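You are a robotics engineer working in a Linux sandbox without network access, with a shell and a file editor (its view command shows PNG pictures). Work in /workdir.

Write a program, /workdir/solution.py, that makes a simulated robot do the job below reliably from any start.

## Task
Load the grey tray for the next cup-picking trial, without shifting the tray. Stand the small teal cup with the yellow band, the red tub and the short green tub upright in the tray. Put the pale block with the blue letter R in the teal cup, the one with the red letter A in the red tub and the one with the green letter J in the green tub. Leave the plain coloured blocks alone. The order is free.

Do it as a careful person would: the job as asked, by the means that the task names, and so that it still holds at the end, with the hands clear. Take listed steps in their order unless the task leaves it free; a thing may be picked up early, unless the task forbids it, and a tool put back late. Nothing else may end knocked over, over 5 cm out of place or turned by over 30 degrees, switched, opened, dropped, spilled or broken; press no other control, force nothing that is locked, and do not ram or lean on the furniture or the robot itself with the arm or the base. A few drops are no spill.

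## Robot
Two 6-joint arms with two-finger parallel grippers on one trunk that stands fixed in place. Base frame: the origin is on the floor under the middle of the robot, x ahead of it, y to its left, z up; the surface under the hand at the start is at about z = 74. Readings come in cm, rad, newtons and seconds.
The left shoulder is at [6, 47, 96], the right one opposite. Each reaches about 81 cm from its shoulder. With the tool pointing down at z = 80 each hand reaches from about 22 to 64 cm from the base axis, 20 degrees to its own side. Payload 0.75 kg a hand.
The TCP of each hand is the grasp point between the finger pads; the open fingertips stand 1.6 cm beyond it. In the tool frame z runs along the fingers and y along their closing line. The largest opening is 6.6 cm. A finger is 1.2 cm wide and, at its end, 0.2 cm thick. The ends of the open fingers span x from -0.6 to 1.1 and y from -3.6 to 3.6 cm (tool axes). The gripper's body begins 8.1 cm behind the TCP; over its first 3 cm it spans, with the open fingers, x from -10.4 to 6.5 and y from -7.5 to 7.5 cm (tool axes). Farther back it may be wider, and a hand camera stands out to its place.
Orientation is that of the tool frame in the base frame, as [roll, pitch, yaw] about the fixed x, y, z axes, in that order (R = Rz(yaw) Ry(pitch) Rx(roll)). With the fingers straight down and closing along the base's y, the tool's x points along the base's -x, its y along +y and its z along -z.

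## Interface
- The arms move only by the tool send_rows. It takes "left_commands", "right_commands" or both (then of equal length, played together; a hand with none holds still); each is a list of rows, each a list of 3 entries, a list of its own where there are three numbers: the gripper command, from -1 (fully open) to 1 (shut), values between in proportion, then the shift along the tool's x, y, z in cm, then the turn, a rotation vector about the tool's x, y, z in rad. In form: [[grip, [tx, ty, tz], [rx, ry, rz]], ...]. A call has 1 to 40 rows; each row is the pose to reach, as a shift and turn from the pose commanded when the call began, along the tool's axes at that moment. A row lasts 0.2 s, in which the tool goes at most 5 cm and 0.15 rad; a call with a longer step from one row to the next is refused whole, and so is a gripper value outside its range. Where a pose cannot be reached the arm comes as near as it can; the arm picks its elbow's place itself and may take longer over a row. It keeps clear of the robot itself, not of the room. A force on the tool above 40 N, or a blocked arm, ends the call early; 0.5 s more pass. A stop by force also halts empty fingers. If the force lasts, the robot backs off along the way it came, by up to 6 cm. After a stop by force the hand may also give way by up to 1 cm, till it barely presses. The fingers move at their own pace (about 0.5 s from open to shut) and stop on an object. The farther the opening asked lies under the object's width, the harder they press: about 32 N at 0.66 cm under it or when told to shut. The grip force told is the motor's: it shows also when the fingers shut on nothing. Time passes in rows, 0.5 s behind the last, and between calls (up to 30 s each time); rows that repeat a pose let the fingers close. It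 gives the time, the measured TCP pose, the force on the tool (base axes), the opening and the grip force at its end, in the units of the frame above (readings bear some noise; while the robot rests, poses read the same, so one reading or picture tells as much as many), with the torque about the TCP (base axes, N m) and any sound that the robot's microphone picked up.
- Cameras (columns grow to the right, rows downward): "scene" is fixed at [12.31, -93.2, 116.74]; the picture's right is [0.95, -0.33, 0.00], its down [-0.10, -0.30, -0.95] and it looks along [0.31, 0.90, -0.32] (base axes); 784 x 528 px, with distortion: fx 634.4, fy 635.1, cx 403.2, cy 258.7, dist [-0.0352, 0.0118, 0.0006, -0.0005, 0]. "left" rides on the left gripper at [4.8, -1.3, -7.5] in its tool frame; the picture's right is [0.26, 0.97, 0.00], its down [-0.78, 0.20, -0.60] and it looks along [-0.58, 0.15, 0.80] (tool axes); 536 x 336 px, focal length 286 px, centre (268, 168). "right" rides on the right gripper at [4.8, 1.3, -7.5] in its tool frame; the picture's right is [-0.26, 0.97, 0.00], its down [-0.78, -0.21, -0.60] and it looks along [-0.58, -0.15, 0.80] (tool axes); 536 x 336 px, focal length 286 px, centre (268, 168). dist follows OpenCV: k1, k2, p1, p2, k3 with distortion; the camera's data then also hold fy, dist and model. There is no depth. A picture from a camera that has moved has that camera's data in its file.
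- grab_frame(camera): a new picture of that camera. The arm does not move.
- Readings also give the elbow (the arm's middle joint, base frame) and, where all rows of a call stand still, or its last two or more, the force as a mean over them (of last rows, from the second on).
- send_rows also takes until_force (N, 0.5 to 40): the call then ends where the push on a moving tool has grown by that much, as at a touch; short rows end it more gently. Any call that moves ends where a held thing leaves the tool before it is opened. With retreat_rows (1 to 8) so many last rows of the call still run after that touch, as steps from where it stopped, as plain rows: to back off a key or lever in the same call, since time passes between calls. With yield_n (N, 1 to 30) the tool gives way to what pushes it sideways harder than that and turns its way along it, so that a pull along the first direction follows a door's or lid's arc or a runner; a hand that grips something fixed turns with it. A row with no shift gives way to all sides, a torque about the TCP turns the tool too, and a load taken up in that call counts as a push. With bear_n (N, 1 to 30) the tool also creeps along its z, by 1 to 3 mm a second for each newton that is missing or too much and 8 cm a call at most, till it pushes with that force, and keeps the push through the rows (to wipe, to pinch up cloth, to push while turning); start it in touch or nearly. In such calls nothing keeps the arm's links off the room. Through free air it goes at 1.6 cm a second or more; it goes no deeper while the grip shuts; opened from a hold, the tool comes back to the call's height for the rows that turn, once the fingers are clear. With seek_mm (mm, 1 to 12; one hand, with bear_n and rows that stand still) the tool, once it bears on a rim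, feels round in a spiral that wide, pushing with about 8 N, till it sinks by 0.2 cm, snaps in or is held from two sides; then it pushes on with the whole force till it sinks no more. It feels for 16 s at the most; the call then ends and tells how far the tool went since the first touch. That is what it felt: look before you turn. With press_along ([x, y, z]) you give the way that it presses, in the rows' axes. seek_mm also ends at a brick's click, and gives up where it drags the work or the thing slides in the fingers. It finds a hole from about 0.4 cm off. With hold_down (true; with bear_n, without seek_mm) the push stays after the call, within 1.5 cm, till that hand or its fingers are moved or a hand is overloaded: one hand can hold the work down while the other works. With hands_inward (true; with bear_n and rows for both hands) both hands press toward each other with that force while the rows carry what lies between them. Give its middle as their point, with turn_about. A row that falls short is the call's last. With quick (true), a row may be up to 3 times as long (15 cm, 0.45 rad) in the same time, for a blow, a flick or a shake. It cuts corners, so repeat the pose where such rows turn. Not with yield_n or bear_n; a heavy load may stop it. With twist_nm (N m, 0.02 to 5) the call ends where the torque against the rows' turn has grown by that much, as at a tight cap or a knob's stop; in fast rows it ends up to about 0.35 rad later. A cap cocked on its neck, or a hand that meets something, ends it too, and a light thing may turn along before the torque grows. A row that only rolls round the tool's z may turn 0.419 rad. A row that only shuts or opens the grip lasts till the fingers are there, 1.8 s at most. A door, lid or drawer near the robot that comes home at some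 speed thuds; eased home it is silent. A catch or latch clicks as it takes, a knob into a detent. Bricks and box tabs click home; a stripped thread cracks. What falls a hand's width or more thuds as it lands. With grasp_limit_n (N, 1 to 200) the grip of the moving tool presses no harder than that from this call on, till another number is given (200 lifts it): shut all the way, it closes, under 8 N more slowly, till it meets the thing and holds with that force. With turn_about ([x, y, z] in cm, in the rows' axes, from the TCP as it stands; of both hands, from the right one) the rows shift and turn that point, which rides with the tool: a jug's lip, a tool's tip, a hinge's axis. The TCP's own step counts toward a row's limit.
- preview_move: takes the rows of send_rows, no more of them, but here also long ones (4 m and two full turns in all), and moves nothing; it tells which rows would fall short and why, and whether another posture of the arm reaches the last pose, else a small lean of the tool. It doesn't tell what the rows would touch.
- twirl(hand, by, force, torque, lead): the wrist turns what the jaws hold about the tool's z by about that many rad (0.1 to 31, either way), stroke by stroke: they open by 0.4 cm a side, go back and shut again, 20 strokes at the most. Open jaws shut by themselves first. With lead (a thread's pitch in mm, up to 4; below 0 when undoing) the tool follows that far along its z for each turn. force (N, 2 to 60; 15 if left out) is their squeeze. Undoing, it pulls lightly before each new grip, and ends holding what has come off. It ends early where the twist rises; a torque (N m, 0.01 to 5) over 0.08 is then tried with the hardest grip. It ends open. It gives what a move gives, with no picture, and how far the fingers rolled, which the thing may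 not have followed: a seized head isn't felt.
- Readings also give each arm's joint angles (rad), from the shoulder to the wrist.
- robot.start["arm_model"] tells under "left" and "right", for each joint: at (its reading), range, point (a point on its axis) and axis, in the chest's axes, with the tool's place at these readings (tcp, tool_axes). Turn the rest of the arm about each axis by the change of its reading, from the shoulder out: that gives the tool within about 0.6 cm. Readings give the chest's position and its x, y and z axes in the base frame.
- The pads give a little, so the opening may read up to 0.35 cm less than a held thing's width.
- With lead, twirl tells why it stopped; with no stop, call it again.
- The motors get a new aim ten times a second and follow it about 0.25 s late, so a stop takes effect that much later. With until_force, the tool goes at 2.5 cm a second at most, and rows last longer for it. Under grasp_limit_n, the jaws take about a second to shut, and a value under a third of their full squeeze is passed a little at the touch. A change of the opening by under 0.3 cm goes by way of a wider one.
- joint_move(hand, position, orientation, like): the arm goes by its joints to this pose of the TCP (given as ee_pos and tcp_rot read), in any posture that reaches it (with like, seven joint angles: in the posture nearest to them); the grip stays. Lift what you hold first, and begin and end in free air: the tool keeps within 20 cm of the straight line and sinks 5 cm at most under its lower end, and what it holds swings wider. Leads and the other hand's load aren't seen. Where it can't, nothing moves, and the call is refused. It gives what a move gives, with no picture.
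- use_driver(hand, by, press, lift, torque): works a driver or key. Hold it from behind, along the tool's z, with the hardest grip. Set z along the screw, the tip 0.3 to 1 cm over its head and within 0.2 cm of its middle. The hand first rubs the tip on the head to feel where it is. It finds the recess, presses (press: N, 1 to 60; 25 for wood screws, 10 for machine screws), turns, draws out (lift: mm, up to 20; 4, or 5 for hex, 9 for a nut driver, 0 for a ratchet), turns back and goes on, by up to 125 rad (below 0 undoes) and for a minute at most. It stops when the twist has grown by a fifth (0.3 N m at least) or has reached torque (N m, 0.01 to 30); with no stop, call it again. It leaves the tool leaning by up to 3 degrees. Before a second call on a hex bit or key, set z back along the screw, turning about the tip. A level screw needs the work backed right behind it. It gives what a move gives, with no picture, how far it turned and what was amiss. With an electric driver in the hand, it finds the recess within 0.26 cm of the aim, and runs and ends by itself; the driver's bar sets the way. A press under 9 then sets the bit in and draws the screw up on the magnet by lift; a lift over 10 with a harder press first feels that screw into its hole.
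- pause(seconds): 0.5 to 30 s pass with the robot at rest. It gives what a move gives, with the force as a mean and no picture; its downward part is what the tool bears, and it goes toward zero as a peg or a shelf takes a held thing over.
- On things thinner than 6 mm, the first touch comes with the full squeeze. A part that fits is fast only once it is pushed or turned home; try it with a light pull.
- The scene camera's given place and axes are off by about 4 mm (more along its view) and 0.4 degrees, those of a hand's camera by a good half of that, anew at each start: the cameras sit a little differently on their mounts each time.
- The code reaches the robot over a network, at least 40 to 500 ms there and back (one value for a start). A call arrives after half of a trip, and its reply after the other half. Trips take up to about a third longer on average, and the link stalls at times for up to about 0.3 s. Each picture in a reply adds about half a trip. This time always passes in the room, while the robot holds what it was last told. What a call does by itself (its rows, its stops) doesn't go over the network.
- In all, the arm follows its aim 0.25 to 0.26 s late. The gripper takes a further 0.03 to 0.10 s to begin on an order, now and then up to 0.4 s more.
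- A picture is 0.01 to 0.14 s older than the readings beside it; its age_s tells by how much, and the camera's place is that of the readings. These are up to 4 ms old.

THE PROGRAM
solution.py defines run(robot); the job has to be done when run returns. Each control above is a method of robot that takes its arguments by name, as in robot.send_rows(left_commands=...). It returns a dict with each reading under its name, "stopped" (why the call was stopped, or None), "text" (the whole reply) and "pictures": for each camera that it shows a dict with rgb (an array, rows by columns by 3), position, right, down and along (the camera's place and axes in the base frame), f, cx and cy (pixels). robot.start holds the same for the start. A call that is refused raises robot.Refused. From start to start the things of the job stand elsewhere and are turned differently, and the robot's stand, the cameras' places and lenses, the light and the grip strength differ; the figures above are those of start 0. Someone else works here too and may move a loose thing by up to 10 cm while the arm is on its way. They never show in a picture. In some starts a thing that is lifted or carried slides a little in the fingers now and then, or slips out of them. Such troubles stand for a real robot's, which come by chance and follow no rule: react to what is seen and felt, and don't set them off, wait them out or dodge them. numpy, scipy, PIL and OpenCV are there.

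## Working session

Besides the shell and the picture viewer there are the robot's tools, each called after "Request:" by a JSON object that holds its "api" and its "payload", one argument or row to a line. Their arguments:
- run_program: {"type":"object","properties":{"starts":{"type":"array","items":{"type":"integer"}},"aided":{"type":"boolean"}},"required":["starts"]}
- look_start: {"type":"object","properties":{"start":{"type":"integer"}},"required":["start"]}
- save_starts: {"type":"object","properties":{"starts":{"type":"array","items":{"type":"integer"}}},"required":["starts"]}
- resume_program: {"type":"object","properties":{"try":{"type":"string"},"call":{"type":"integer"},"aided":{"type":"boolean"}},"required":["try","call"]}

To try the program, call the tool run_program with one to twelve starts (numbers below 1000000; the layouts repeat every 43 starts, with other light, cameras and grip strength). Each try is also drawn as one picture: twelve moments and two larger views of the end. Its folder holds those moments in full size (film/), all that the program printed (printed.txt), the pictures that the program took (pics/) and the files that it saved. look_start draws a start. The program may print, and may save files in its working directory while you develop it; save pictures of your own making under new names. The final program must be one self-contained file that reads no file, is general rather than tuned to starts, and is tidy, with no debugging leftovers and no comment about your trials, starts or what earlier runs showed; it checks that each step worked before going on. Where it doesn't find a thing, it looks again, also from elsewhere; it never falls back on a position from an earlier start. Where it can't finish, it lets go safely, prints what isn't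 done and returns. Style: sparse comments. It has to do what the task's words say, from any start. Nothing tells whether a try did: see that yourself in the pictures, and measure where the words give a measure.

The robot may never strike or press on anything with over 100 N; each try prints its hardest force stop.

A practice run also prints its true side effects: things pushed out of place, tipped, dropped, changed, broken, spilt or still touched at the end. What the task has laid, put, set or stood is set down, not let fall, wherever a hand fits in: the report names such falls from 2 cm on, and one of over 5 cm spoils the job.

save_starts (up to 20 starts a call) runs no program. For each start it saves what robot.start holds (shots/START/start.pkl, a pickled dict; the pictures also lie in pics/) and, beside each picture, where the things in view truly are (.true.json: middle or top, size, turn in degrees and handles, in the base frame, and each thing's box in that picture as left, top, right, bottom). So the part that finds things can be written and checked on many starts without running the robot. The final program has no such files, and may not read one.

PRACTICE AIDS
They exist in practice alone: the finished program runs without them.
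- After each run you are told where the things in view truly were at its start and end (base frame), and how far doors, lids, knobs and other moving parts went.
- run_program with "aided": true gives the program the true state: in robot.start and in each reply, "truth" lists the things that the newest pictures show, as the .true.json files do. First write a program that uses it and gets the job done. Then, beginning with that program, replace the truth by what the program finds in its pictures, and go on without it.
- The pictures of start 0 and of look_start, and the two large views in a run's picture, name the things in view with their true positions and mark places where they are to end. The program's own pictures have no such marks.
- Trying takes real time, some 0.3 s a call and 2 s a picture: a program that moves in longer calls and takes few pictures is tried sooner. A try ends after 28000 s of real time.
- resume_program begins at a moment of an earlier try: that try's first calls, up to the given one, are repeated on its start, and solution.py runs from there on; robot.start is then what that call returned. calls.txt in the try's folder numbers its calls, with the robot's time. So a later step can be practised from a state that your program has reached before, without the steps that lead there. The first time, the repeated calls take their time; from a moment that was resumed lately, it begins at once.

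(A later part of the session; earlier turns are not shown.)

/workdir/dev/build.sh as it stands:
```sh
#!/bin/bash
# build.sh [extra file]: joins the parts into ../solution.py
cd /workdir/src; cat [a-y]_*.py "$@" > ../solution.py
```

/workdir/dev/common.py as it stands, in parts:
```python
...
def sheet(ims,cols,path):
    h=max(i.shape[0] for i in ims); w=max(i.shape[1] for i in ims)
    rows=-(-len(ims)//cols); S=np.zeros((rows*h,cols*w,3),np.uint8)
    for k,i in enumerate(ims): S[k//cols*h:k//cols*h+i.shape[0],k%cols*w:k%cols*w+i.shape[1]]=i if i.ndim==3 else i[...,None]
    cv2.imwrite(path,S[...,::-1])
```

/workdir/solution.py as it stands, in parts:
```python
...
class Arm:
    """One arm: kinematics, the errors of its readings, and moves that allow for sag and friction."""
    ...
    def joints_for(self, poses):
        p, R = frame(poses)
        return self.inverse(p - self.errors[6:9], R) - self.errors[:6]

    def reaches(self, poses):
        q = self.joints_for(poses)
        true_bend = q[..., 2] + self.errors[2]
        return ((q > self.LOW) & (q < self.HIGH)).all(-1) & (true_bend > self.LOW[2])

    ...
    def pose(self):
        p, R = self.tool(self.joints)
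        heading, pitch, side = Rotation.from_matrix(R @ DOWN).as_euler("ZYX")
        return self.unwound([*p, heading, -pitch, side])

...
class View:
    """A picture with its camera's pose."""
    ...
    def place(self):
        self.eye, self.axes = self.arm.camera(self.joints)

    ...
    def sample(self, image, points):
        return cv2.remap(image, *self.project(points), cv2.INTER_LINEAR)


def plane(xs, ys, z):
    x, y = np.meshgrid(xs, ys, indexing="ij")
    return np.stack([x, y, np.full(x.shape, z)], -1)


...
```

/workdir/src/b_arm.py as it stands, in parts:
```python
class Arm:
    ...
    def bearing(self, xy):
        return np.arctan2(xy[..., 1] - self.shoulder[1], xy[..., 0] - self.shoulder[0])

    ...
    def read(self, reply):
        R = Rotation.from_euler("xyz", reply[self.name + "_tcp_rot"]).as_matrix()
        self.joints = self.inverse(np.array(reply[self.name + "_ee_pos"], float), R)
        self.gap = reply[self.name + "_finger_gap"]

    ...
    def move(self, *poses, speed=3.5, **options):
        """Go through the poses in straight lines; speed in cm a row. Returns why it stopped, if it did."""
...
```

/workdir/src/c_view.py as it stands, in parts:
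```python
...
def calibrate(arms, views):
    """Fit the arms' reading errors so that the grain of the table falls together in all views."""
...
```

View /workdir/start0/pics/000_scene.png

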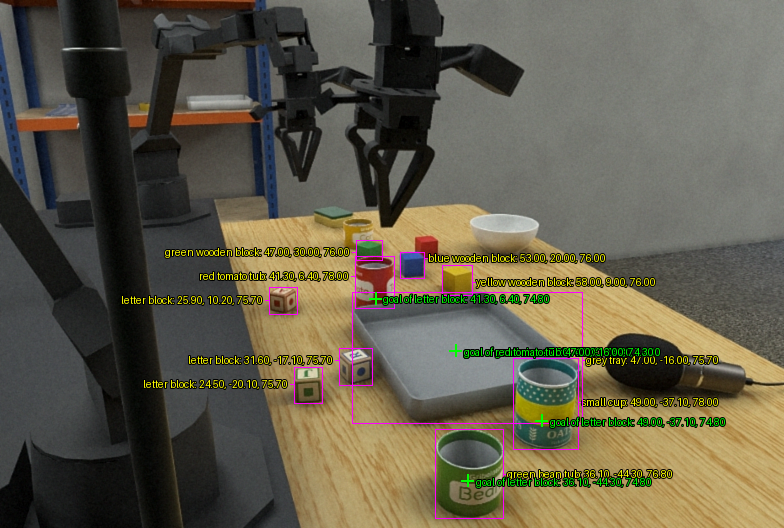

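```bash
cd /workdir && cat dev/e6.py dev/e9.py; ls pics runs/003_start0 runs/005_start0; cat shots/0/pics/*scene*.true.json | head -c 3000
```

```text
import sys,time; sys.path.insert(0,'..')
from solution import *
import pickle
np.set_printoptions(precision=2,suppress=True,linewidth=200)
class Rb: pass
for s in (0,2,12):
    run=f'003_start{s}'
    rb=Rb(); rb.start=pickle.load(open(f'../shots/{s}/start.pkl','rb'))
    arms=[Arm(rb,'left'),Arm(rb,'right')]
    log=[l for l in pickle.load(open(f'../runs/{run}/log.pkl','rb')) if l[0]!='scene']
    R,t=pickle.load(open(f'/tmp/P_{run}.pkl','rb'))
    V=[View(f['pictures'][h],arms[h=='right']) for h,r,f in log]
    t0=time.time()
    ties=calibrate(arms,[V[k] for k in (0,2,3,7,8,12,15,17,18,22,23,27)])
    print(run,ties,round(time.time()-t0,1),arms[0].links,arms[0].mount[0])
    for a in arms: print('  ',np.degrees(a.errors[:6]),a.errors[6:9],a.errors[9:12],np.degrees(a.errors[12:]))
    E=[]
    for k,v in enumerate(V):
        v.place(); E.append(np.r_[np.degrees(Rotation.from_matrix(v.axes@R[k].T).as_rotvec()),v.eye-t[k]])
    E=np.array(E); print('   med',np.median(E,0),'mad',np.median(abs(E-np.median(E,0)),0),'90%',np.percentile(abs(E-np.median(E,0)),90,axis=0))
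import sys,time; sys.path.insert(0,'..')
from solution import *
from common import sheet
import pickle,glob
np.set_printoptions(precision=2,suppress=True,linewidth=200)
class Rb: pass
def finger(par,gap,side):
    x0,x1,t0,zt,xa,xb,zi,inn,out,z2,xa2,xb2,in2,out2=par
    pts=[]
    for z,xs,ys in ((zt,(x0,x1),(0,t0)),(zi,(xa,xb),(inn,out)),(z2,(xa2,xb2),(in2,out2)),(-7.6,(-2.2,2.2),(in2,out2))):
        pts+=[[x,side*(gap/2+y),z] for x in xs for y in ys]
    return np.array(pts)
def mask(par,gap,mount,pic,sc=1):
    m=np.zeros((336,536),np.uint8)
    for side in (1,-1):
        c=(finger(par,gap,side)-mount[0])@mount[1]; c[:,2]=np.maximum(c[:,2],0.3)
        uv=c[:,:2]/c[:,2:]*pic['f']+[267.5,167.5]
        cv2.fillConvexPoly(m,cv2.convexHull((uv*16).astype(np.int32)),255,cv2.LINE_AA,4)
    return m
D=[]
for s in (0,2,12):
    rb=Rb(); rb.start=pickle.load(open(f'../shots/{s}/start.pkl','rb'))
    arms=[Arm(rb,'left'),Arm(rb,'right')]
    log=[l for l in pickle.load(open(f'../runs/003_start{s}/log.pkl','rb')) if l[0]!='scene']
    V=[View(f['pictures'][h],arms[h=='right']) for h,r,f in log]
    try: er=pickle.load(open(f'/tmp/err{s}.pkl','rb'))
    except: calibrate(arms,V[::2]); er=[a.errors for a in arms]; pickle.dump(er,open(f'/tmp/err{s}.pkl','wb'))
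    for a,e in zip(arms,er):
        mount=(a.mount[0]+e[9:12],Rotation.from_rotvec(e[12:]).as_matrix()@a.mount[1])
        mx=np.percentile([v.rgb[...,0] for v in V if v.arm is a],80,axis=0)
        D.append((6.6,mount,V[0].picture,mx<85)); print(e[9:12])
        if s==0 and a.name=='right':
            for l in pickle.load(open('../runs/006_start0/log.pkl','rb'))[1:5]: D.append((l[2],mount,l[4],l[4]['rgb'][...,0]<75))
par=np.array([-0.6,0.6,0.2,1.6,-2.6,2.6,-3.6,0.45,2.35,-5.7,-2.6,2.6,0.6,2.45])
def cost(p):
    c=0
    for gap,mount,pic,dark in D:
        m=mask(p,gap,mount,pic)/255.; c+=((1-m)*dark)[:230,20:-20].sum()+(m*~dark)[:230,20:-20].sum()
    return c
c=cost(par); print(c)
for step in (0.2,0.1,0.05,0.05,0.025):
  for rep in range(2):
    for k in (0,1,2,3,5,6,7,8,9,11,12,13,4):
        for d in (step,-step):
            q=par.copy(); q[k]+=d; c2=cost(q)
            if c2<c: par,c=q,c2; break
print(par,c)
ims=[]
for gap,mount,pic,dark in D[:9]:
    m=mask(par,gap,mount,pic); im=np.repeat((~dark*150+60).astype(np.uint8)[...,None],3,2); im[cv2.Canny(m,100,200)>0]=(255,0,0); ims.append(im)
sheet(ims,3,'../pics/a.png')
pics:
a.png
h.png
m0.png
m12.png
m16.png
m4.png
m8.png

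runs/003_start0:
calls.txt
film
film.png
log.pkl
pics
printed.txt
solution.py

runs/005_start0:
calls.txt
film
film.png
log.pkl
pics
printed.txt
solution.py
{"time_s": 0.0, "things": [{"name": "green bean tub", "centre": [36.1, -44.3, 76.8], "size": [6.6, 6.6, 5.6], "yaw": 100.0, "tilt": 0, "foot_top_z": [74.0, 79.6], "box": [435, 429, 503, 518]}, {"name": "grey tray", "top": [47.0, -16.0, 74.3], "size": [27.0, 21.0], "yaw": -90.0}, {"name": "letter block", "centre": [24.5, -20.1, 75.7], "size": [3.4, 3.4, 3.4], "yaw": 170.0, "tilt": 0, "foot_top_z": [74.0, 77.4], "box": [294, 367, 322, 403]}, {"name": "small cup", "centre": [49.0, -37.1, 78.0], "size": [6.6, 6.6, 8.1], "yaw": 24.0, "tilt": 0, "foot_top_z": [74.0, 82.1], "box": [513, 358, 578, 449]}, {"name": "letter block", "centre": [31.6, -17.1, 75.7], "size": [3.4, 3.4, 3.4], "yaw": 102.0, "tilt": 0, "foot_top_z": [74.0, 77.4], "box": [339, 348, 372, 385]}, {"name": "red tomato tub", "centre": [41.3, 6.4, 78.0], "size": [6.6, 6.6, 8.1], "yaw": -179.0, "tilt": 0, "foot_top_z": [74.0, 82.1], "box": [355, 256, 394, 308]}, {"name": "letter block", "centre": [25.9, 10.2, 75.7], "size": [3.4, 3.4, 3.4], "yaw": 136.0, "tilt": 0, "foot_top_z": [74.0, 77.4], "box": [269, 287, 297, 314]}, {"name": "grey tray", "centre": [47.0, -16.0, 75.7], "size": [30.0, 24.0, 3.5], "yaw": -90.0, "tilt": 0, "foot_top_z": [74.0, 77.5], "box": [352, 292, 582, 423]}, {"name": "yellow wooden block", "centre": [58.0, 9.0, 76.0], "size": [4.0, 4.0, 4.0], "yaw": -76.0, "tilt": 0, "foot_top_z": [74.0, 78.0], "box": [442, 265, 472, 295]}, {"name": "blue wooden block", "centre": [53.0, 20.0, 76.0], "size": [4.0, 4.0, 4.0], "yaw": -93.0, "tilt": 0, "foot_top_z": [74.0, 78.0], "box": [400, 252, 424, 278]}, {"name": "green wooden block", "centre": [47.0,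 30.0, 76.0], "size": [4.0, 4.0, 4.0], "yaw": -59.0, "tilt": 0, "foot_top_z": [74.0, 78.0], "box": [356, 240, 382, 260]}]}
```

```bash
cd /workdir/dev && cat > e10.py <<'EOF'
import pickle,sys
from common import *
log=[l for l in pickle.load(open('../runs/003_start0/log.pkl','rb')) if l[0]!='scene']
ims=[f['pictures'][h]['rgb'] for h,r,f in log]
sheet([ims[k] for k in (0,2,3,7,8,12,15,17,18,22,23,27)],3,'../pics/a.png')
for k in (0,2,3,7,8,12,15,17,18,22,23,27):
    h,r,f=log[k]; print(h,r[h+'_ee_pos'],r[h+'_tcp_rot'])
EOF
python e10.py; cat ../runs/003_start0/solution.py | tail -60
```

```text
left [29.9, 9.87, 103.17] [3.126, -0.012, -3.138]
left [30.06, 10.16, 104.11] [3.138, 0.002, 1.546]
left [30.17, 19.57, 103.97] [-3.133, -0.385, 2.328]
left [44.95, 5.07, 91.7] [-3.136, 0.002, 1.154]
left [48.14, -2.0, 90.18] [3.14, 0.391, 2.337]
left [38.03, 21.63, 90.13] [-3.122, -0.002, -3.142]
right [29.47, -35.22, 103.72] [-3.138, -0.005, -3.14]
right [30.16, -34.84, 104.05] [-3.14, 0.003, -1.541]
right [30.11, -25.26, 103.94] [-3.135, -0.398, -2.339]
right [44.79, -11.9, 91.33] [3.129, -0.004, -1.147]
right [48.12, -2.18, 91.69] [-3.136, 0.421, -2.335]
right [39.85, -39.82, 90.29] [3.123, 0.005, 3.14]
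import numpy as np, pickle, time
from scipy.spatial.transform import Rotation as Rot

def pose(r,h):
    return np.array(r[h+'_ee_pos'],float), Rot.from_euler('xyz',r[h+'_tcp_rot']).as_matrix()
def down(yaw,lean=0):
    return Rot.from_euler('z',yaw).as_matrix()@Rot.from_euler('y',-lean).as_matrix()@np.diag([-1.,1,-1])
def rows_to(p0,R0,p1,R1,g,step=3.5,hold=0):
    d=R0.T@(p1-p0); w=Rot.from_matrix(R0.T@R1).as_rotvec()
    n=int(max(1,np.ceil(np.linalg.norm(d)/step),np.ceil(np.linalg.norm(w)/0.14)))
    rows=[[g,(d*(i+1)/n).tolist(),(w*(i+1)/n).tolist()] for i in range(n)]
    return rows+[rows[-1]]*hold
def run(robot):
    r=robot.start
    log=[('scene',{k:v for k,v in r.items() if k!='pictures'},dict(pictures={'scene':r['pictures']['scene']},truth=r['truth']))]
    def go(h,p,R,g=-1,pic=True,hold=2):
        nonlocal r
        p0,R0=pose(r,h)
        rows=rows_to(p0,R0,np.array(p,float),R,g,hold=hold)
        r=robot.send_rows(**{h+'_commands':rows})
        p1,R1=pose(r,h)
        print(h,np.round(p,2),'err',np.round(p1-p,2),np.round(np.degrees(Rot.from_matrix(R1@R.T).as_rotvec()),2),r['stopped'],r[h+'_contact_force'],r['time'])
        if pic:
            f=robot.grab_frame(camera=h)
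            log.append((h,{k:v for k,v in r.items() if k!='pictures'},f))
        return r
    go('right',[30,-50,104],down(0),pic=False)
    for p,y,l in [([30,10,104],0,0),([30,10,104],-0.8,0),([30,10,104],-1.6,0),([30,20,104],-0.8,-0.4),([40,10,100],-0.8,-0.3),([45,5,92],-0.8,0),([45,5,92],0,0),([45,5,92],-2,0),
                  ([48,-2,90],-0.8,0.4),([30,-5,90],-0.8,0),([28,10,88],-0.8,0),([28,10,88],0.5,0),([38,22,90],0,0),([38,22,90],-1.5,0),([35,40,104],-0.8,0)]:
        go('left',p,down(y,l))
    go('left',[30,50,104],down(0),pic=False)
    for p,y,l in [([30,-35,104],0,0),([30,-35,104],0.8,0),([30,-35,104],1.6,0),([30,-25,104],0.8,-0.4),([40,-20,100],0.8,-0.3),([45,-12,92],0.8,0),([45,-12,92],0,0),([45,-12,92],2,0),
                  ([48,-2,90],0.8,0.4),([30,-5,90],0.8,0),([28,-20,88],0.8,0),([28,-20,88],-0.5,0),([40,-40,90],0,0),([40,-40,90],1.5,0),([55,-40,92],0.8,0),([28,-42,90],0,0)]:
        go('right',p,down(y,l))
    pickle.dump(log,open('log.pkl','wb'))
```

View /workdir/pics/a.png

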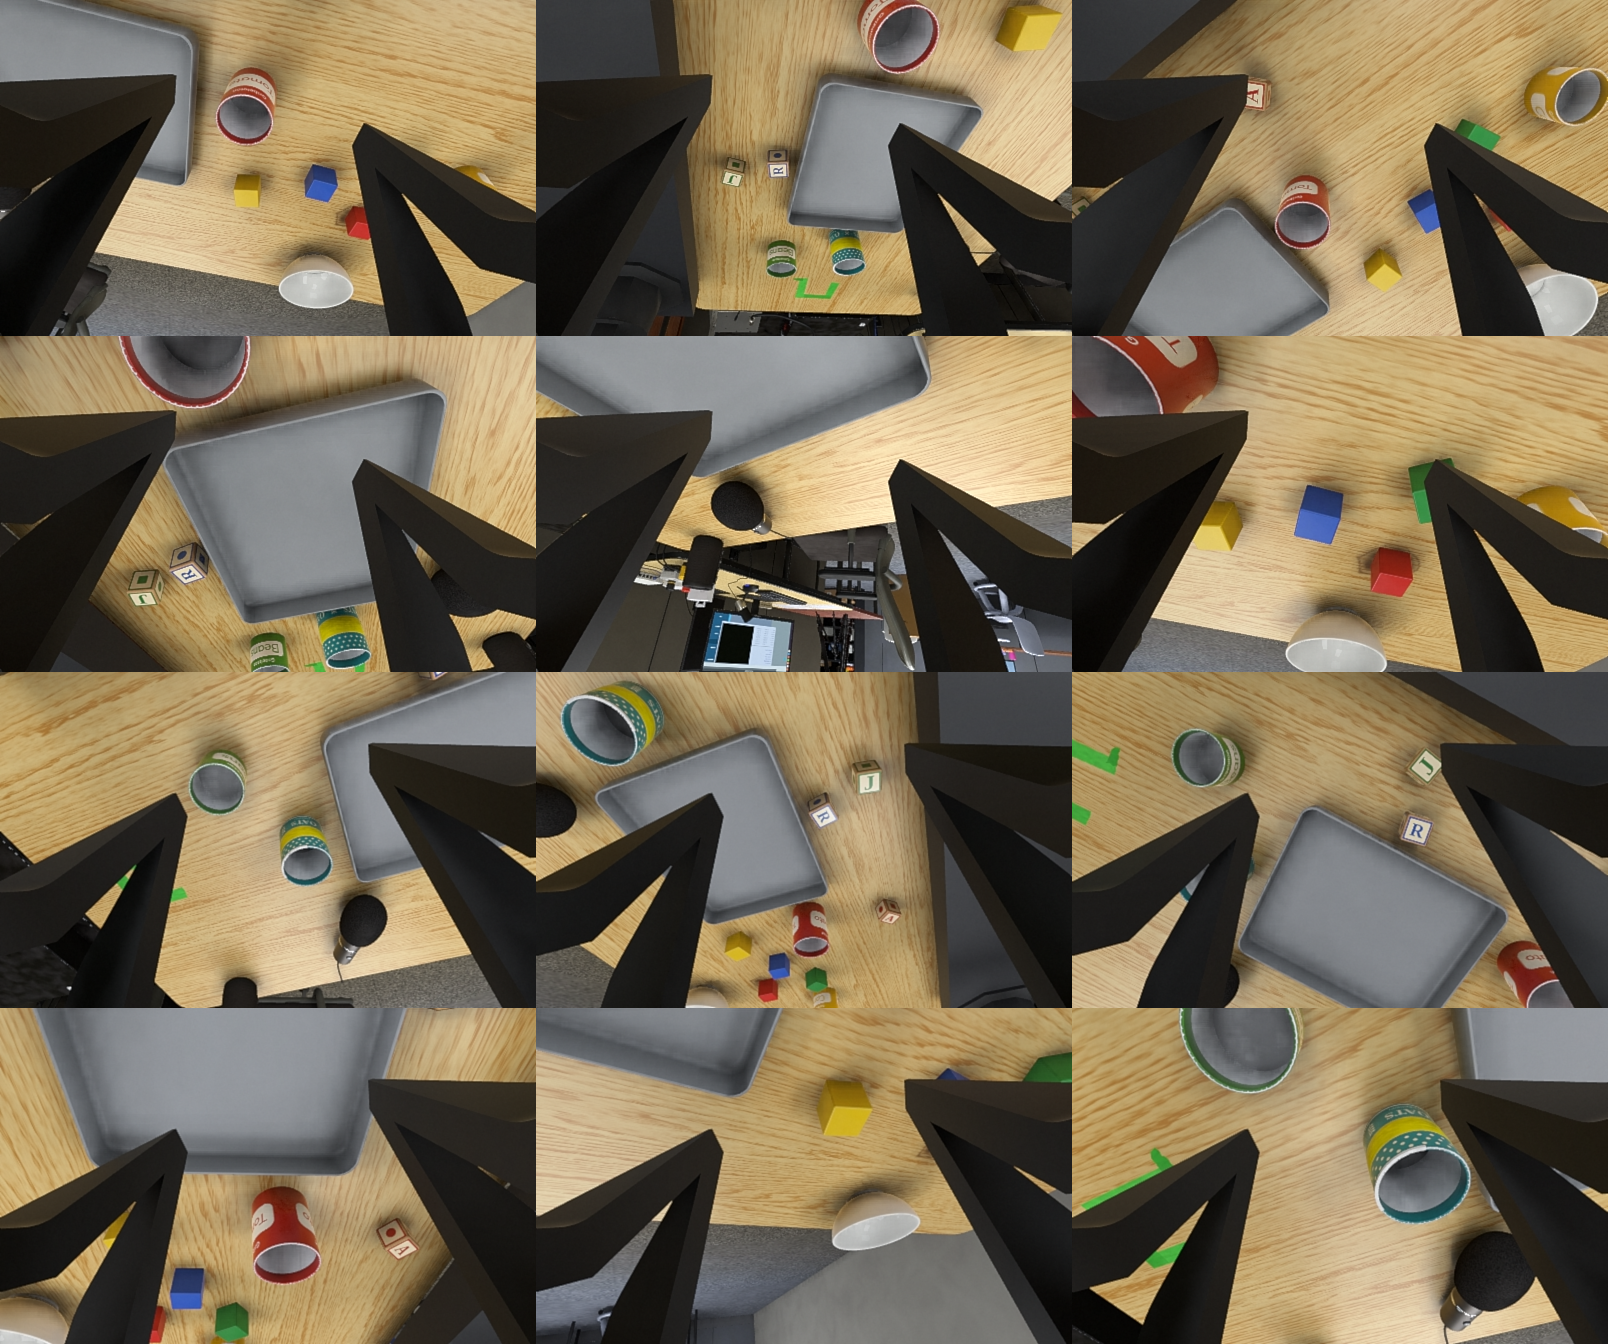

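```bash
cd /workdir/dev && cat > e11.py <<'EOF'
import sys; sys.path.insert(0,'..')
from solution import *
import pickle,json,glob
np.set_printoptions(precision=1,suppress=True,linewidth=200)
class Rb: pass
for s in range(20):
    rb=Rb(); rb.start=pickle.load(open(f'../shots/{s}/start.pkl','rb'))
    arms=[Arm(rb,'left'),Arm(rb,'right')]
    th={}
    for f in glob.glob(f'../shots/{s}/pics/*.true.json'):
        for t in json.load(open(f))['things']:
            if 'centre' in t: th[(t['name'],tuple(t['centre']))]=t
    g=lambda n:[(t['centre'][0],t['centre'][1],int(t['yaw'])) for k,t in th.items() if k[0]==n]
    print(s,arms[0].pose[:4],arms[1].pose[:4],'tray',g('grey tray'),'teal',g('small cup'),'red',g('red tomato tub'),'green',g('green bean tub'),'\n      blocks',g('letter block'))
print(arms[0].links,arms[0].shoulder)
EOF
python e11.py
```

```text
0 [ 29.    0.1 100.5  -0. ] [ 28.9 -39.7 104.3   0. ] tray [(47.0, -16.0, -90)] teal [(49.0, -37.1, 24)] red [(41.3, 6.4, -179)] green [(36.1, -44.3, 100)] 
      blocks [(24.5, -20.1, 170), (31.6, -17.1, 102), (25.9, 10.2, 136)]
1 [ 35.4   1.4 100.4  -0. ] [ 39.5 -34.8 104.6   0. ] tray [(47.0, -11.0, -90)] teal [(47.4, -34.3, -11)] red [(39.5, 19.8, -133)] green [(33.6, -32.2, 131)] 
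      blocks [(21.9, 2.0, 163), (28.5, -14.9, 83), (23.8, 19.9, -93)]
2 [ 35.4   0.4 100.5  -0. ] [ 33.6 -31.9 112.7   0. ] tray [(52.0, -16.0, -90)] teal [(39.1, -44.0, -60)] red [(54.2, 6.6, -141)] green [(25.5, -44.6, -68)] 
      blocks [(26.5, -12.2, -146), (35.7, -10.3, -110), (40.1, 7.9, -149)]
3 [ 35.3   3.  100.5  -0. ] [ 40.4 -35.9 108.5   0. ] tray [(57.0, -11.0, -90)] teal [(62.6, -33.5, 63)] red [(48.6, 20.9, 77)] green [(45.5, -35.7, -74)] 
      blocks [(27.9, -15.1, -140), (26.6, -25.4, 1), (32.1, -1.9, -164)]
4 [ 28.6   4.6 107.7  -0. ] [ 42.1 -41.5 109.9   0. ] tray [(55.4, -5.2, 180)] teal [(35.9, -43.8, 160)] red [(45.1, 19.4, -108)] green [(33.8, -27.3, -153)] 
      blocks [(29.1, -17.2, -63), (22.8, -12.2, 162), (28.0, 15.1, -95)]
5 [ 35.3   2.9 103.3  -0. ] [ 33.6 -34.1 104.3   0. ] tray [(60.1, -9.9, -172)] teal [(50.3, -37.4, 64)] red [(40.8, 17.0, -150)] green [(31.7, -33.3, 124)] 
      blocks [(23.7, -3.1, 87), (35.6, -16.7, -144), (37.6, 7.1, -46)]
6 [ 29.   -0.2 100.5  -0. ] [ 28.7 -36.  109.3   0. ] tray [(47.5, -20.4, 90)] teal [(41.7, -48.9, 116)] red [(36.6, 17.0, 65)] green [(30.1, -46.0, 24)] 
      blocks [(30.9, -23.8, -120), (25.3, -16.1, -132), (24.5, -2.4, -95)]
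7 [ 35.2   3.6 100.5   0. ] [ 34.8 -35.5 107.5   0. ] tray [(52.0, -11.0, -90)] teal [(35.0, -40.9, -78)] red [(43.5, 11.2, -102)] green [(22.6, -34.8, 52)] 
      blocks [(25.0, 1.4, -91), (24.9, -19.0, -120), (30.0, 8.0, -63)]
8 [ 29.   -0.3 103.7  -0. ] [ 36.7 -44.7 105.5   0. ] tray [(52.0, -16.0, -90)] teal [(58.3, -50.0, -20)] red [(38.6, 12.8, -116)] green [(25.4, -29.1, -59)] 
      blocks [(34.4, -5.4, 150), (31.2, -11.5, -159), (22.4, -5.0, 80)]
9 [ 28.8   3.2 104.6  -0. ] [ 29.6 -33.  110.9   0. ] tray [(52.3, -6.6, 0)] teal [(53.3, -35.0, 133)] red [(42.2, 12.5, 68)] green [(27.3, -38.0, 1)] 
      blocks [(23.3, -7.4, -62), (25.0, -21.6, 103), (29.2, 4.0, -53)]
10 [ 29.    0.8 105.3  -0. ] [ 40.  -42.  111.8   0. ] tray [(52.0, -16.0, -90)] teal [(57.8, -43.0, 118)] red [(40.0, 9.9, -41)] green [(33.7, -45.2, -112)] 
      blocks [(27.3, -22.7, -146), (36.6, -11.4, -10), (25.8, -7.6, 67)]
11 [ 28.7   4.2 106.2  -0. ] [ 37.6 -29.9 109.9   0. ] tray [(57.0, -11.0, -90)] teal [(56.0, -40.5, 48)] red [(43.6, 12.0, 1)] green [(38.6, -24.5, 127)] 
      blocks [(38.5, -9.8, 44), (26.3, -18.7, -60), (35.3, 10.9, -165)]
12 [ 34.4   8.4 100.6  -0. ] [ 31.3 -16.6 110.6   0. ] tray [(61.3, -3.5, -89)] teal [(51.1, -26.5, -169)] red [(54.2, 29.2, -110)] green [(39.3, -36.4, 133)] 
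      blocks [(32.1, -3.2, -148), (39.9, -17.1, -54), (44.6, 14.8, 159)]
13 [ 28.6   5.  107.    0. ] [ 40.9 -38.9 107.7   0. ] tray [(55.6, -8.3, 84)] teal [(42.5, -43.9, -50)] red [(50.1, 17.1, -85)] green [(34.5, -18.3, -91)] 
      blocks [(26.4, 3.3, -39), (28.2, -27.5, -140), (36.4, 11.5, 20)]
14 [ 28.2   6.8 105.1  -0. ] [ 31.9 -27.1 113.2   0. ] tray [(56.6, -3.5, 177)] teal [(65.0, -38.7, -37)] red [(45.9, 24.4, -119)] green [(40.2, -32.4, -102)] 
      blocks [(37.9, -14.9, -177), (30.1, -15.4, 108), (27.4, 3.4, -157)]
15 [ 35.1   4.5 100.5  -0. ] [ 30.  -29.2 110.4   0. ] tray [(57.0, -11.0, -90)] teal [(45.3, -42.3, -137)] red [(53.8, 24.3, 11)] green [(52.4, -31.4, -79)] 
      blocks [(28.9, -0.9, 1), (33.7, -24.1, 133), (28.7, 4.0, 89)]
16 [ 29.   -0.5 100.5  -0. ] [ 39.6 -47.1 103.6  -0. ] tray [(49.9, -12.2, 180)] teal [(49.4, -30.2, 63)] red [(38.7, 11.4, 2)] green [(21.1, -40.8, -75)] 
      blocks [(22.2, -17.6, 137), (24.1, -29.6, 102), (20.8, -2.7, -174)]
17 [ 35.2   4.3 102.5   0. ] [ 37.7 -36.  104.7  -0. ] tray [(51.4, -15.8, -169)] teal [(48.5, -48.0, -144)] red [(47.4, 25.2, 66)] green [(42.1, -35.8, 8)] 
      blocks [(39.8, 3.9, -167), (26.1, -20.4, -10), (30.1, 13.8, 139)]
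18 [ 28.8   3.7 107.4  -0. ] [ 30.8 -28.3 111.8   0. ] tray [(47.0, -11.0, -90)] teal [(45.8, -46.9, -88)] red [(40.9, 24.8, -30)] green [(22.2, -26.4, -107)] 
      blocks [(21.7, -6.9, 163), (27.7, -12.2, 144), (35.9, 11.2, -157)]
19 [ 39.6  47.  103.7   0. ] [ 34.2 -37.8 108.    0. ] tray [(52.0, -16.0, -90)] teal [(47.2, -48.8, -58)] red [(43.3, 5.6, -57)] green [(25.1, -43.6, 27)] 
      blocks [(26.6, 0.1, -14), (29.1, -15.3, -81), (33.0, 8.8, -28)]
[30.6 30.  20. ] [ 6. 47. 96.]
```

```bash
cd /workdir/dev && cat > e12.py <<'EOF'
import sys; sys.path.insert(0,'..')
from solution import *
from common import sheet
import pickle
np.set_printoptions(precision=2,suppress=True,linewidth=200)
class Rb: pass
rb=Rb(); rb.start=pickle.load(open(f'../shots/0/start.pkl','rb'))
arms=[Arm(rb,'left'),Arm(rb,'right')]
def finger(gap,side):
    pts=[]
    for z,xs,ys in ((1.6,(-.1,.7),(0,.3)),(-3.8,(-2.6,1.8),(.8,3.2)),(-6,(-2.6,2.55),(.8,2.65)),(-7.6,(-2.2,2.2),(.8,2.65))):
        pts+=[[x,side*(gap/2+y),z] for x in xs for y in ys]
    return np.array(pts)
def mask(gap,mount,pic):
    m=np.full((336,536),255,np.uint8)
    for side in (1,-1):
        c=(finger(gap,side)-mount[0])@mount[1]; c[:,2]=np.maximum(c[:,2],0.3)
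        uv=c[:,:2]/c[:,2:]*pic['f']+[267.5,167.5]
        cv2.fillConvexPoly(m,cv2.convexHull((uv*16).astype(np.int32)),0,cv2.LINE_AA,4)
    return m
S={'left':[(30,12,104,0,0,0),(34,26,98,0.3,0,0.2),(30,20,104,-0.8,-0.4,0),(26,24,102,-1.6,-0.1,0),(44,8,96,-2.2,0,0),(28,0,96,-0.6,-0.3,-0.2)],
   'right':[(30,-35,104,0,0,0),(42,-44,98,-0.3,-0.1,-0.2),(30,-25,104,0.8,-0.4,0),(28,-44,102,1.6,-0.1,0),(44,-14,96,2.2,0,0),(24,-38,98,0,-0.45,0.2)]}
G=plane(np.arange(15,85,.25),np.arange(-65,45,.25),77.)
ims=[];tot=0
for a in arms:
    for p in S[a.name]:
        print(a.name,p,a.reaches(np.array(p,float)),a.joints_for(np.array(p,float)))
        v=View(rb.start['pictures'][a.name],a); v.joints=a.joints_for(np.array(p,float)); v.place()
        m=v.sample(mask(6.6,a.mount,v.picture),G)/255.*(np.linalg.norm(G-v.eye,axis=-1)<48)
        tot=tot+m; ims.append((m*255).astype(np.uint8)[::-1,::-1])
im=np.clip(tot*50,0,255).astype(np.uint8)[::-1,::-1]; im=cv2.applyColorMap(im,cv2.COLORMAP_JET)[...,::-1].copy()
for x in (20,45,70): im[int((85-x)*4)]=255
for y in (-55,-30,0,30): im[:,int((45-y)*4)]=255
sheet(ims+[im],4,'../pics/a.png')
EOF
python e12.py
```

```text
left (30, 12, 104, 0, 0, 0) True [-0.97  0.42  1.15  0.    1.57 -0.97]
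left (34, 26, 98, 0.3, 0, 0.2) True [-0.7   0.31  1.52  0.11  1.49 -1.02]
left (30, 20, 104, -0.8, -0.4, 0) True [-0.84  0.47  1.13 -0.02  1.94 -0.04]
left (26, 24, 102, -1.6, -0.1, 0) True [-0.9   0.08  1.65  0.06  1.49  0.7 ]
left (44, 8, 96, -2.2, 0, 0) True [-0.8   0.93  0.58  0.    1.63  1.4 ]
left (28, 0, 96, -0.6, -0.3, -0.2) True [-1.02  0.97  0.55 -0.31  1.8  -0.49]
right (30, -35, 104, 0, 0, 0) True [ 0.46 -0.1   1.75  0.    1.49  0.46]
right (42, -44, 98, -0.3, -0.1, -0.2) True [ 0.16  0.35  1.47 -0.14  1.5   0.47]
right (30, -25, 104, 0.8, -0.4, 0) True [ 0.75  0.35  1.3  -0.02  1.89 -0.05]
right (28, -44, 102, 1.6, -0.1, 0) True [ 0.22 -0.24  1.94 -0.1   1.46 -1.37]
right (44, -14, 96, 2.2, 0, 0) True [ 0.71  0.73  0.93  0.    1.48 -1.49]
right (24, -38, 98, 0, -0.45, 0.2) True [ 0.19 -0.03  1.97  0.28  1.6   0.18]
```

View /workdir/pics/a.png

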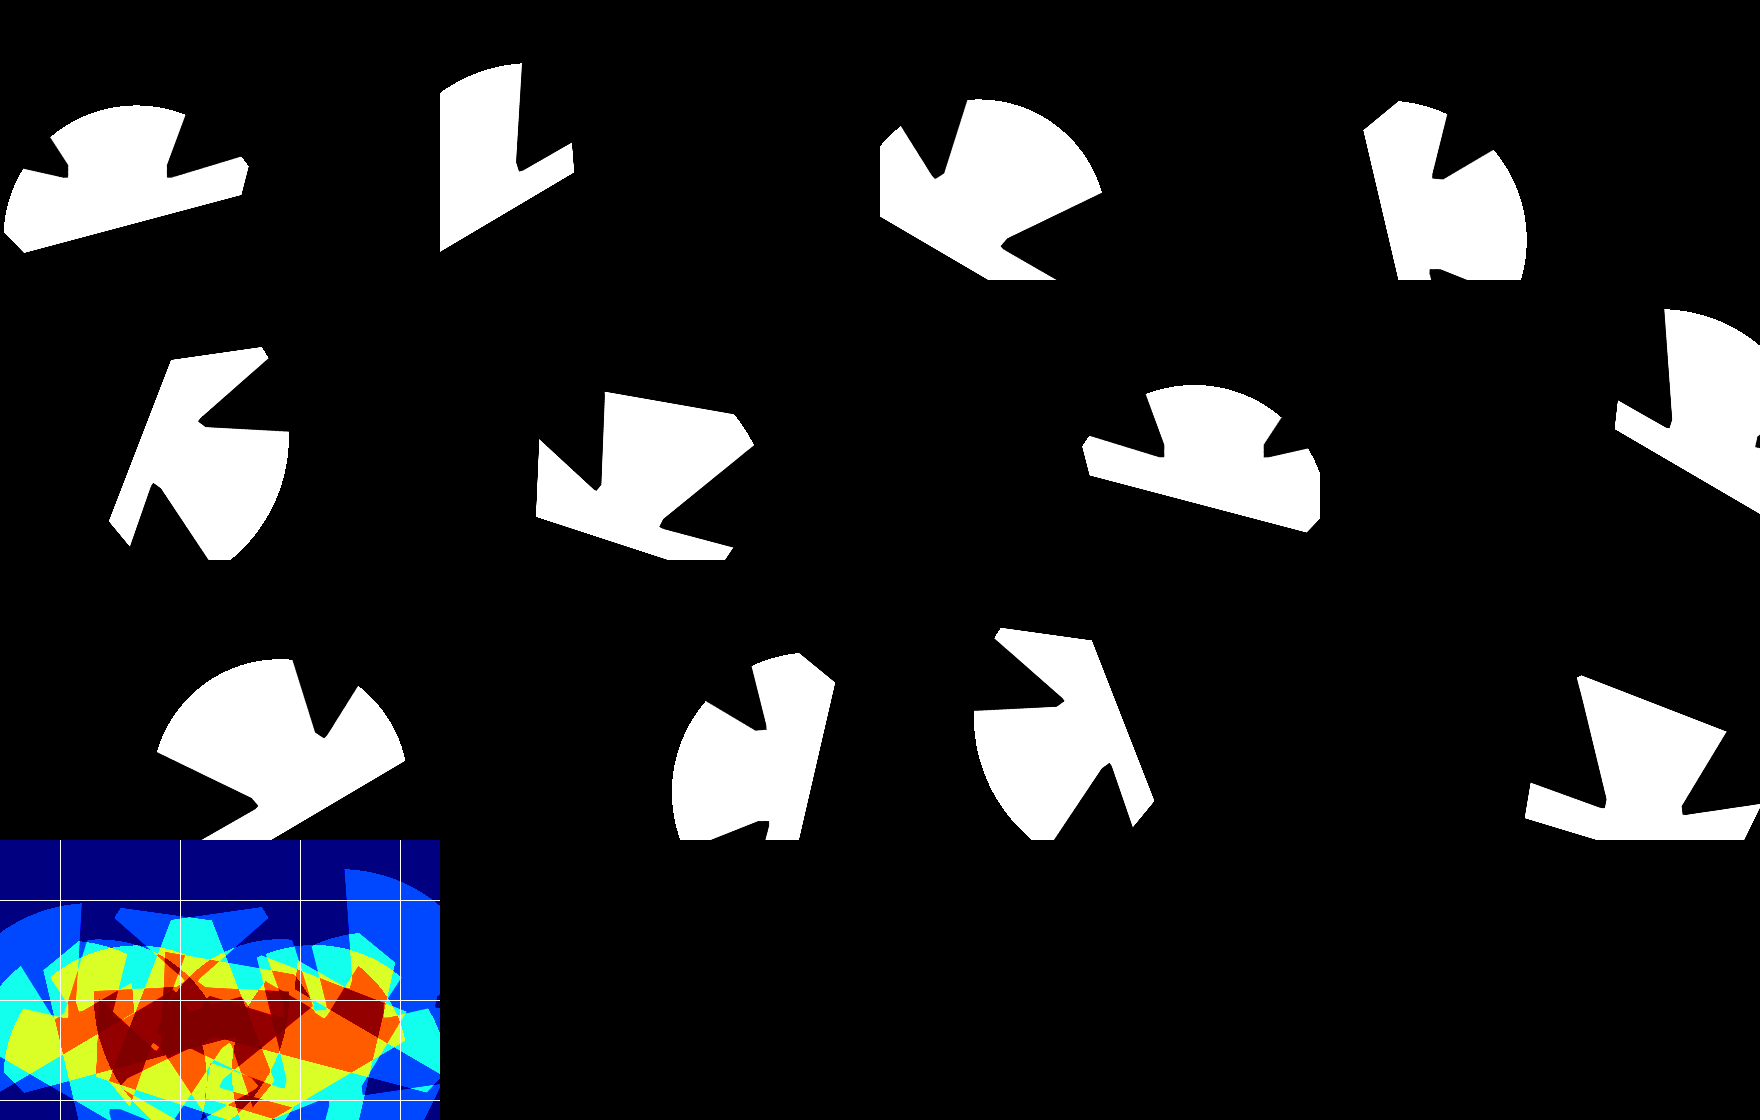

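```bash
cd /workdir/dev && cat > e13.py <<'EOF'
exec(open('e12.py').read().split("S={")[0])
rng=np.random.default_rng(1)
G=plane(np.arange(19,74,1.5),np.arange(-56,34,1.5),78.)
W=np.where(G[...,0]<48,1,0.6)*np.where((G[...,0]>60)&(G[...,1]>15),0.2,1)
V={a.name:View(rb.start['pictures'][a.name],a) for a in arms}
M={a.name:cv2.erode(mask(6.6,a.mount,V[a.name].picture),np.ones((25,25)),borderValue=0) for a in arms}
def cov(a,p):
    v=V[a.name]; v.joints=a.joints_for(np.array(p,float)); v.place()
    d=np.linalg.norm(G-v.eye,axis=-1); el=(v.eye[2]-78)/d
    return v.sample(M[a.name],G)/255.*np.clip((58-d)/20,0,1)*np.clip((el-0.35)/0.3,0,1)
S={'left':[(30,12,104,0,0,0),(34,26,98,0.3,0,0.2),(30,20,104,-0.8,-0.4,0),(26,24,102,-1.6,-0.1,0),(44,8,96,-2.2,0,0),(28,0,96,-0.6,-0.3,-0.2),(40,10,100,-0.6,0.1,0)],
   'right':[(30,-35,104,0,0,0),(42,-44,98,-0.3,-0.1,-0.2),(30,-25,104,0.8,-0.4,0),(28,-44,102,1.6,-0.1,0),(44,-14,96,2.2,0,0),(24,-38,98,0,-0.45,0.2),(30,-20,100,-1.2,0,0)]}
P=[(a,np.array(p,float)) for a in arms for p in S[a.name]]
C=[cov(a,p) for a,p in P]
def val(C):
    t=sum(C); L=sum(C[:7]); R=sum(C[7:])
    return (W*(1-np.exp(-t/1.3))).sum()+0.25*(W*(1-np.exp(-L))*(G[...,1]>-20)).sum()+0.25*(W*(1-np.exp(-R))*(G[...,1]<5)).sum()
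best=val(C); print(best)
for it in range(12000):
    k=rng.integers(len(P)); a,p=P[k]
    q=p+rng.normal(size=6)*[3,3,2,.2,.08,.08]*rng.choice([0.5,1,3])*(rng.random(6)<.5)
    q=np.r_[np.round(q[:3]),np.round(q[3:],1)]
    j=a.joints_for(q)
    if q[0]<24 or q[2]<95 or q[2]>112 or abs(q[1])>46 or abs(q[4])>.41 or abs(q[5])>.21: continue
    if not ((j>a.LOW+0.17)&(j<a.HIGH-0.17)).all() or abs(j[5])>2.3: continue
    D=list(C); D[k]=cov(a,q); v=val(D)
    if v>best: best=v; C=D; P[k]=(a,q)
print(best)
for a,p in P: print(a.name,p,a.joints_for(p))
im=cv2.resize(np.clip(sum(C)*50,0,255).astype(np.uint8)[::-1,::-1],None,fx=9,fy=9,interpolation=0); im=cv2.applyColorMap(im,cv2.COLORMAP_JET)[...,::-1].copy()
sheet([im],1,'../pics/a.png'); print(sum(C).min())
EOF
python e13.py
```

```text
1754.9947267334169
2063.4514787285943
left [ 29.   21.  105.   -0.3  -0.4   0. ] [-0.75  0.39  1.21 -0.18  1.9  -0.48]
left [ 39.   12.  101.   -0.5  -0.2  -0.2] [-0.72  0.75  0.76 -0.24  1.78 -0.27]
left [ 33.   18.  106.   -0.   -0.4  -0.2] [-0.63  0.43  1.13 -0.4   1.77 -0.71]
left [ 35.   26.  101.   -1.8  -0.3   0.1] [-0.8   0.24  1.52  0.31  1.46  0.97]
left [42.   2.  99.  -2.4 -0.3  0.2] [-1.01  0.94  0.52  0.33  1.54  1.44]
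left [ 25.    5.  104.   -0.3  -0.2  -0.2] [-1.02  0.55  0.98 -0.28  1.62 -0.76]
left [47.  12.  98.  -0.6 -0.   0. ] [-0.71  0.91  0.56  0.    1.68 -0.11]
right [ 51.  -28.  101.    0.8  -0.2  -0.1] [ 0.46  0.8   0.66 -0.17  1.83 -0.38]
right [ 47.  -35.  101.   -0.3  -0.3  -0. ] [0.22 0.62 0.98 0.15 1.8  0.53]
right [ 31.  -17.  105.    0.3  -0.4   0.2] [0.7  0.47 1.1  0.35 1.84 0.49]
right [ 25.  -46.  103.    1.5  -0.3  -0. ] [ 0.34 -0.31  1.98 -0.27  1.59 -1.15]
right [ 45.  -18.  101.    2.4  -0.3  -0.1] [ 0.76  0.55  1.09 -0.3   1.38 -1.62]
right [ 30.  -42.  105.    0.1  -0.4   0.1] [0.12 0.08 1.6  0.11 1.86 0.05]
right [ 37.  -29.  103.   -0.3  -0.3   0. ] [0.42 0.34 1.32 0.2  1.71 0.72]
0.0
```

View /workdir/pics/a.png

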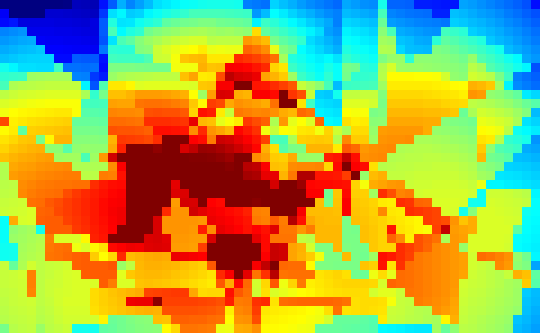

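```bash
cd /workdir/dev && cat > x2.py <<'EOF'
import pickle
SURVEY = {
    "left": [(25, 5, 104, -0.3, -0.2, -0.2), (29, 21, 105, -0.3, -0.4, 0), (36, 26, 96, 0.4, -0.2, 0.2),
             (39, 12, 101, -0.5, -0.2, -0.2), (47, 12, 94, -0.6, 0.1, 0), (42, 2, 99, -2.4, -0.3, 0.2),
             (35, 26, 101, -1.8, -0.3, 0.1)],
    "right": [(30, -42, 105, 0.1, -0.4, 0.1), (47, -35, 101, -0.3, -0.3, 0), (37, -29, 95, -0.5, -0.2, 0),
              (31, -17, 105, 0.3, -0.4, 0.2), (51, -28, 96, 0.8, 0, -0.1), (45, -18, 101, 2.4, -0.3, -0.1),
              (25, -46, 103, 1.5, -0.3, 0)]}
def run(robot):
    arms=[Arm(robot,'left'),Arm(robot,'right')]; log=[]; views=[]
    def park(a): a.move((28,44*a.side,104,0,0,0))
    def shot(a,tag):
        f=robot.grab_frame(camera=a.name); v=View(f['pictures'][a.name],a)
        log.append((tag,a.name,a.gap,v.picture,f['truth'])); return v
    park(arms[1])
    for a in arms:
        for p in SURVEY[a.name]:
            s=a.move(p)
            if s: print('stopped',p,s)
            views.append(shot(a,'survey'))
        park(a)
    print(calibrate(arms,views))
    err=[a.errors.copy() for a in arms]
    th=[t for t in log[-1][4] if 'centre' in t and t['name'] in ('small cup','red tomato tub','green bean tub','letter block')]
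    for a in arms:
        for t in th:
            c=np.array(t['centre'])
            if (c[1]>-1)!=(a.side>0): continue
            b=a.bearing(c)
            for lean in (0,0.2,0.4,0.6):
                p=np.array([c[0]-2.5*np.cos(b),c[1]-2.5*np.sin(b),89,b,lean,0])
                if a.reaches(p): break
            s=a.move(p)
            if s: print('stopped',p,s)
            shot(a,t['name'])
        park(a)
    pickle.dump(dict(log=log,err=err,start=robot.start),open('log.pkl','wb'))
EOF
./build.sh ../dev/x2.py
```

```text
(no output)
```

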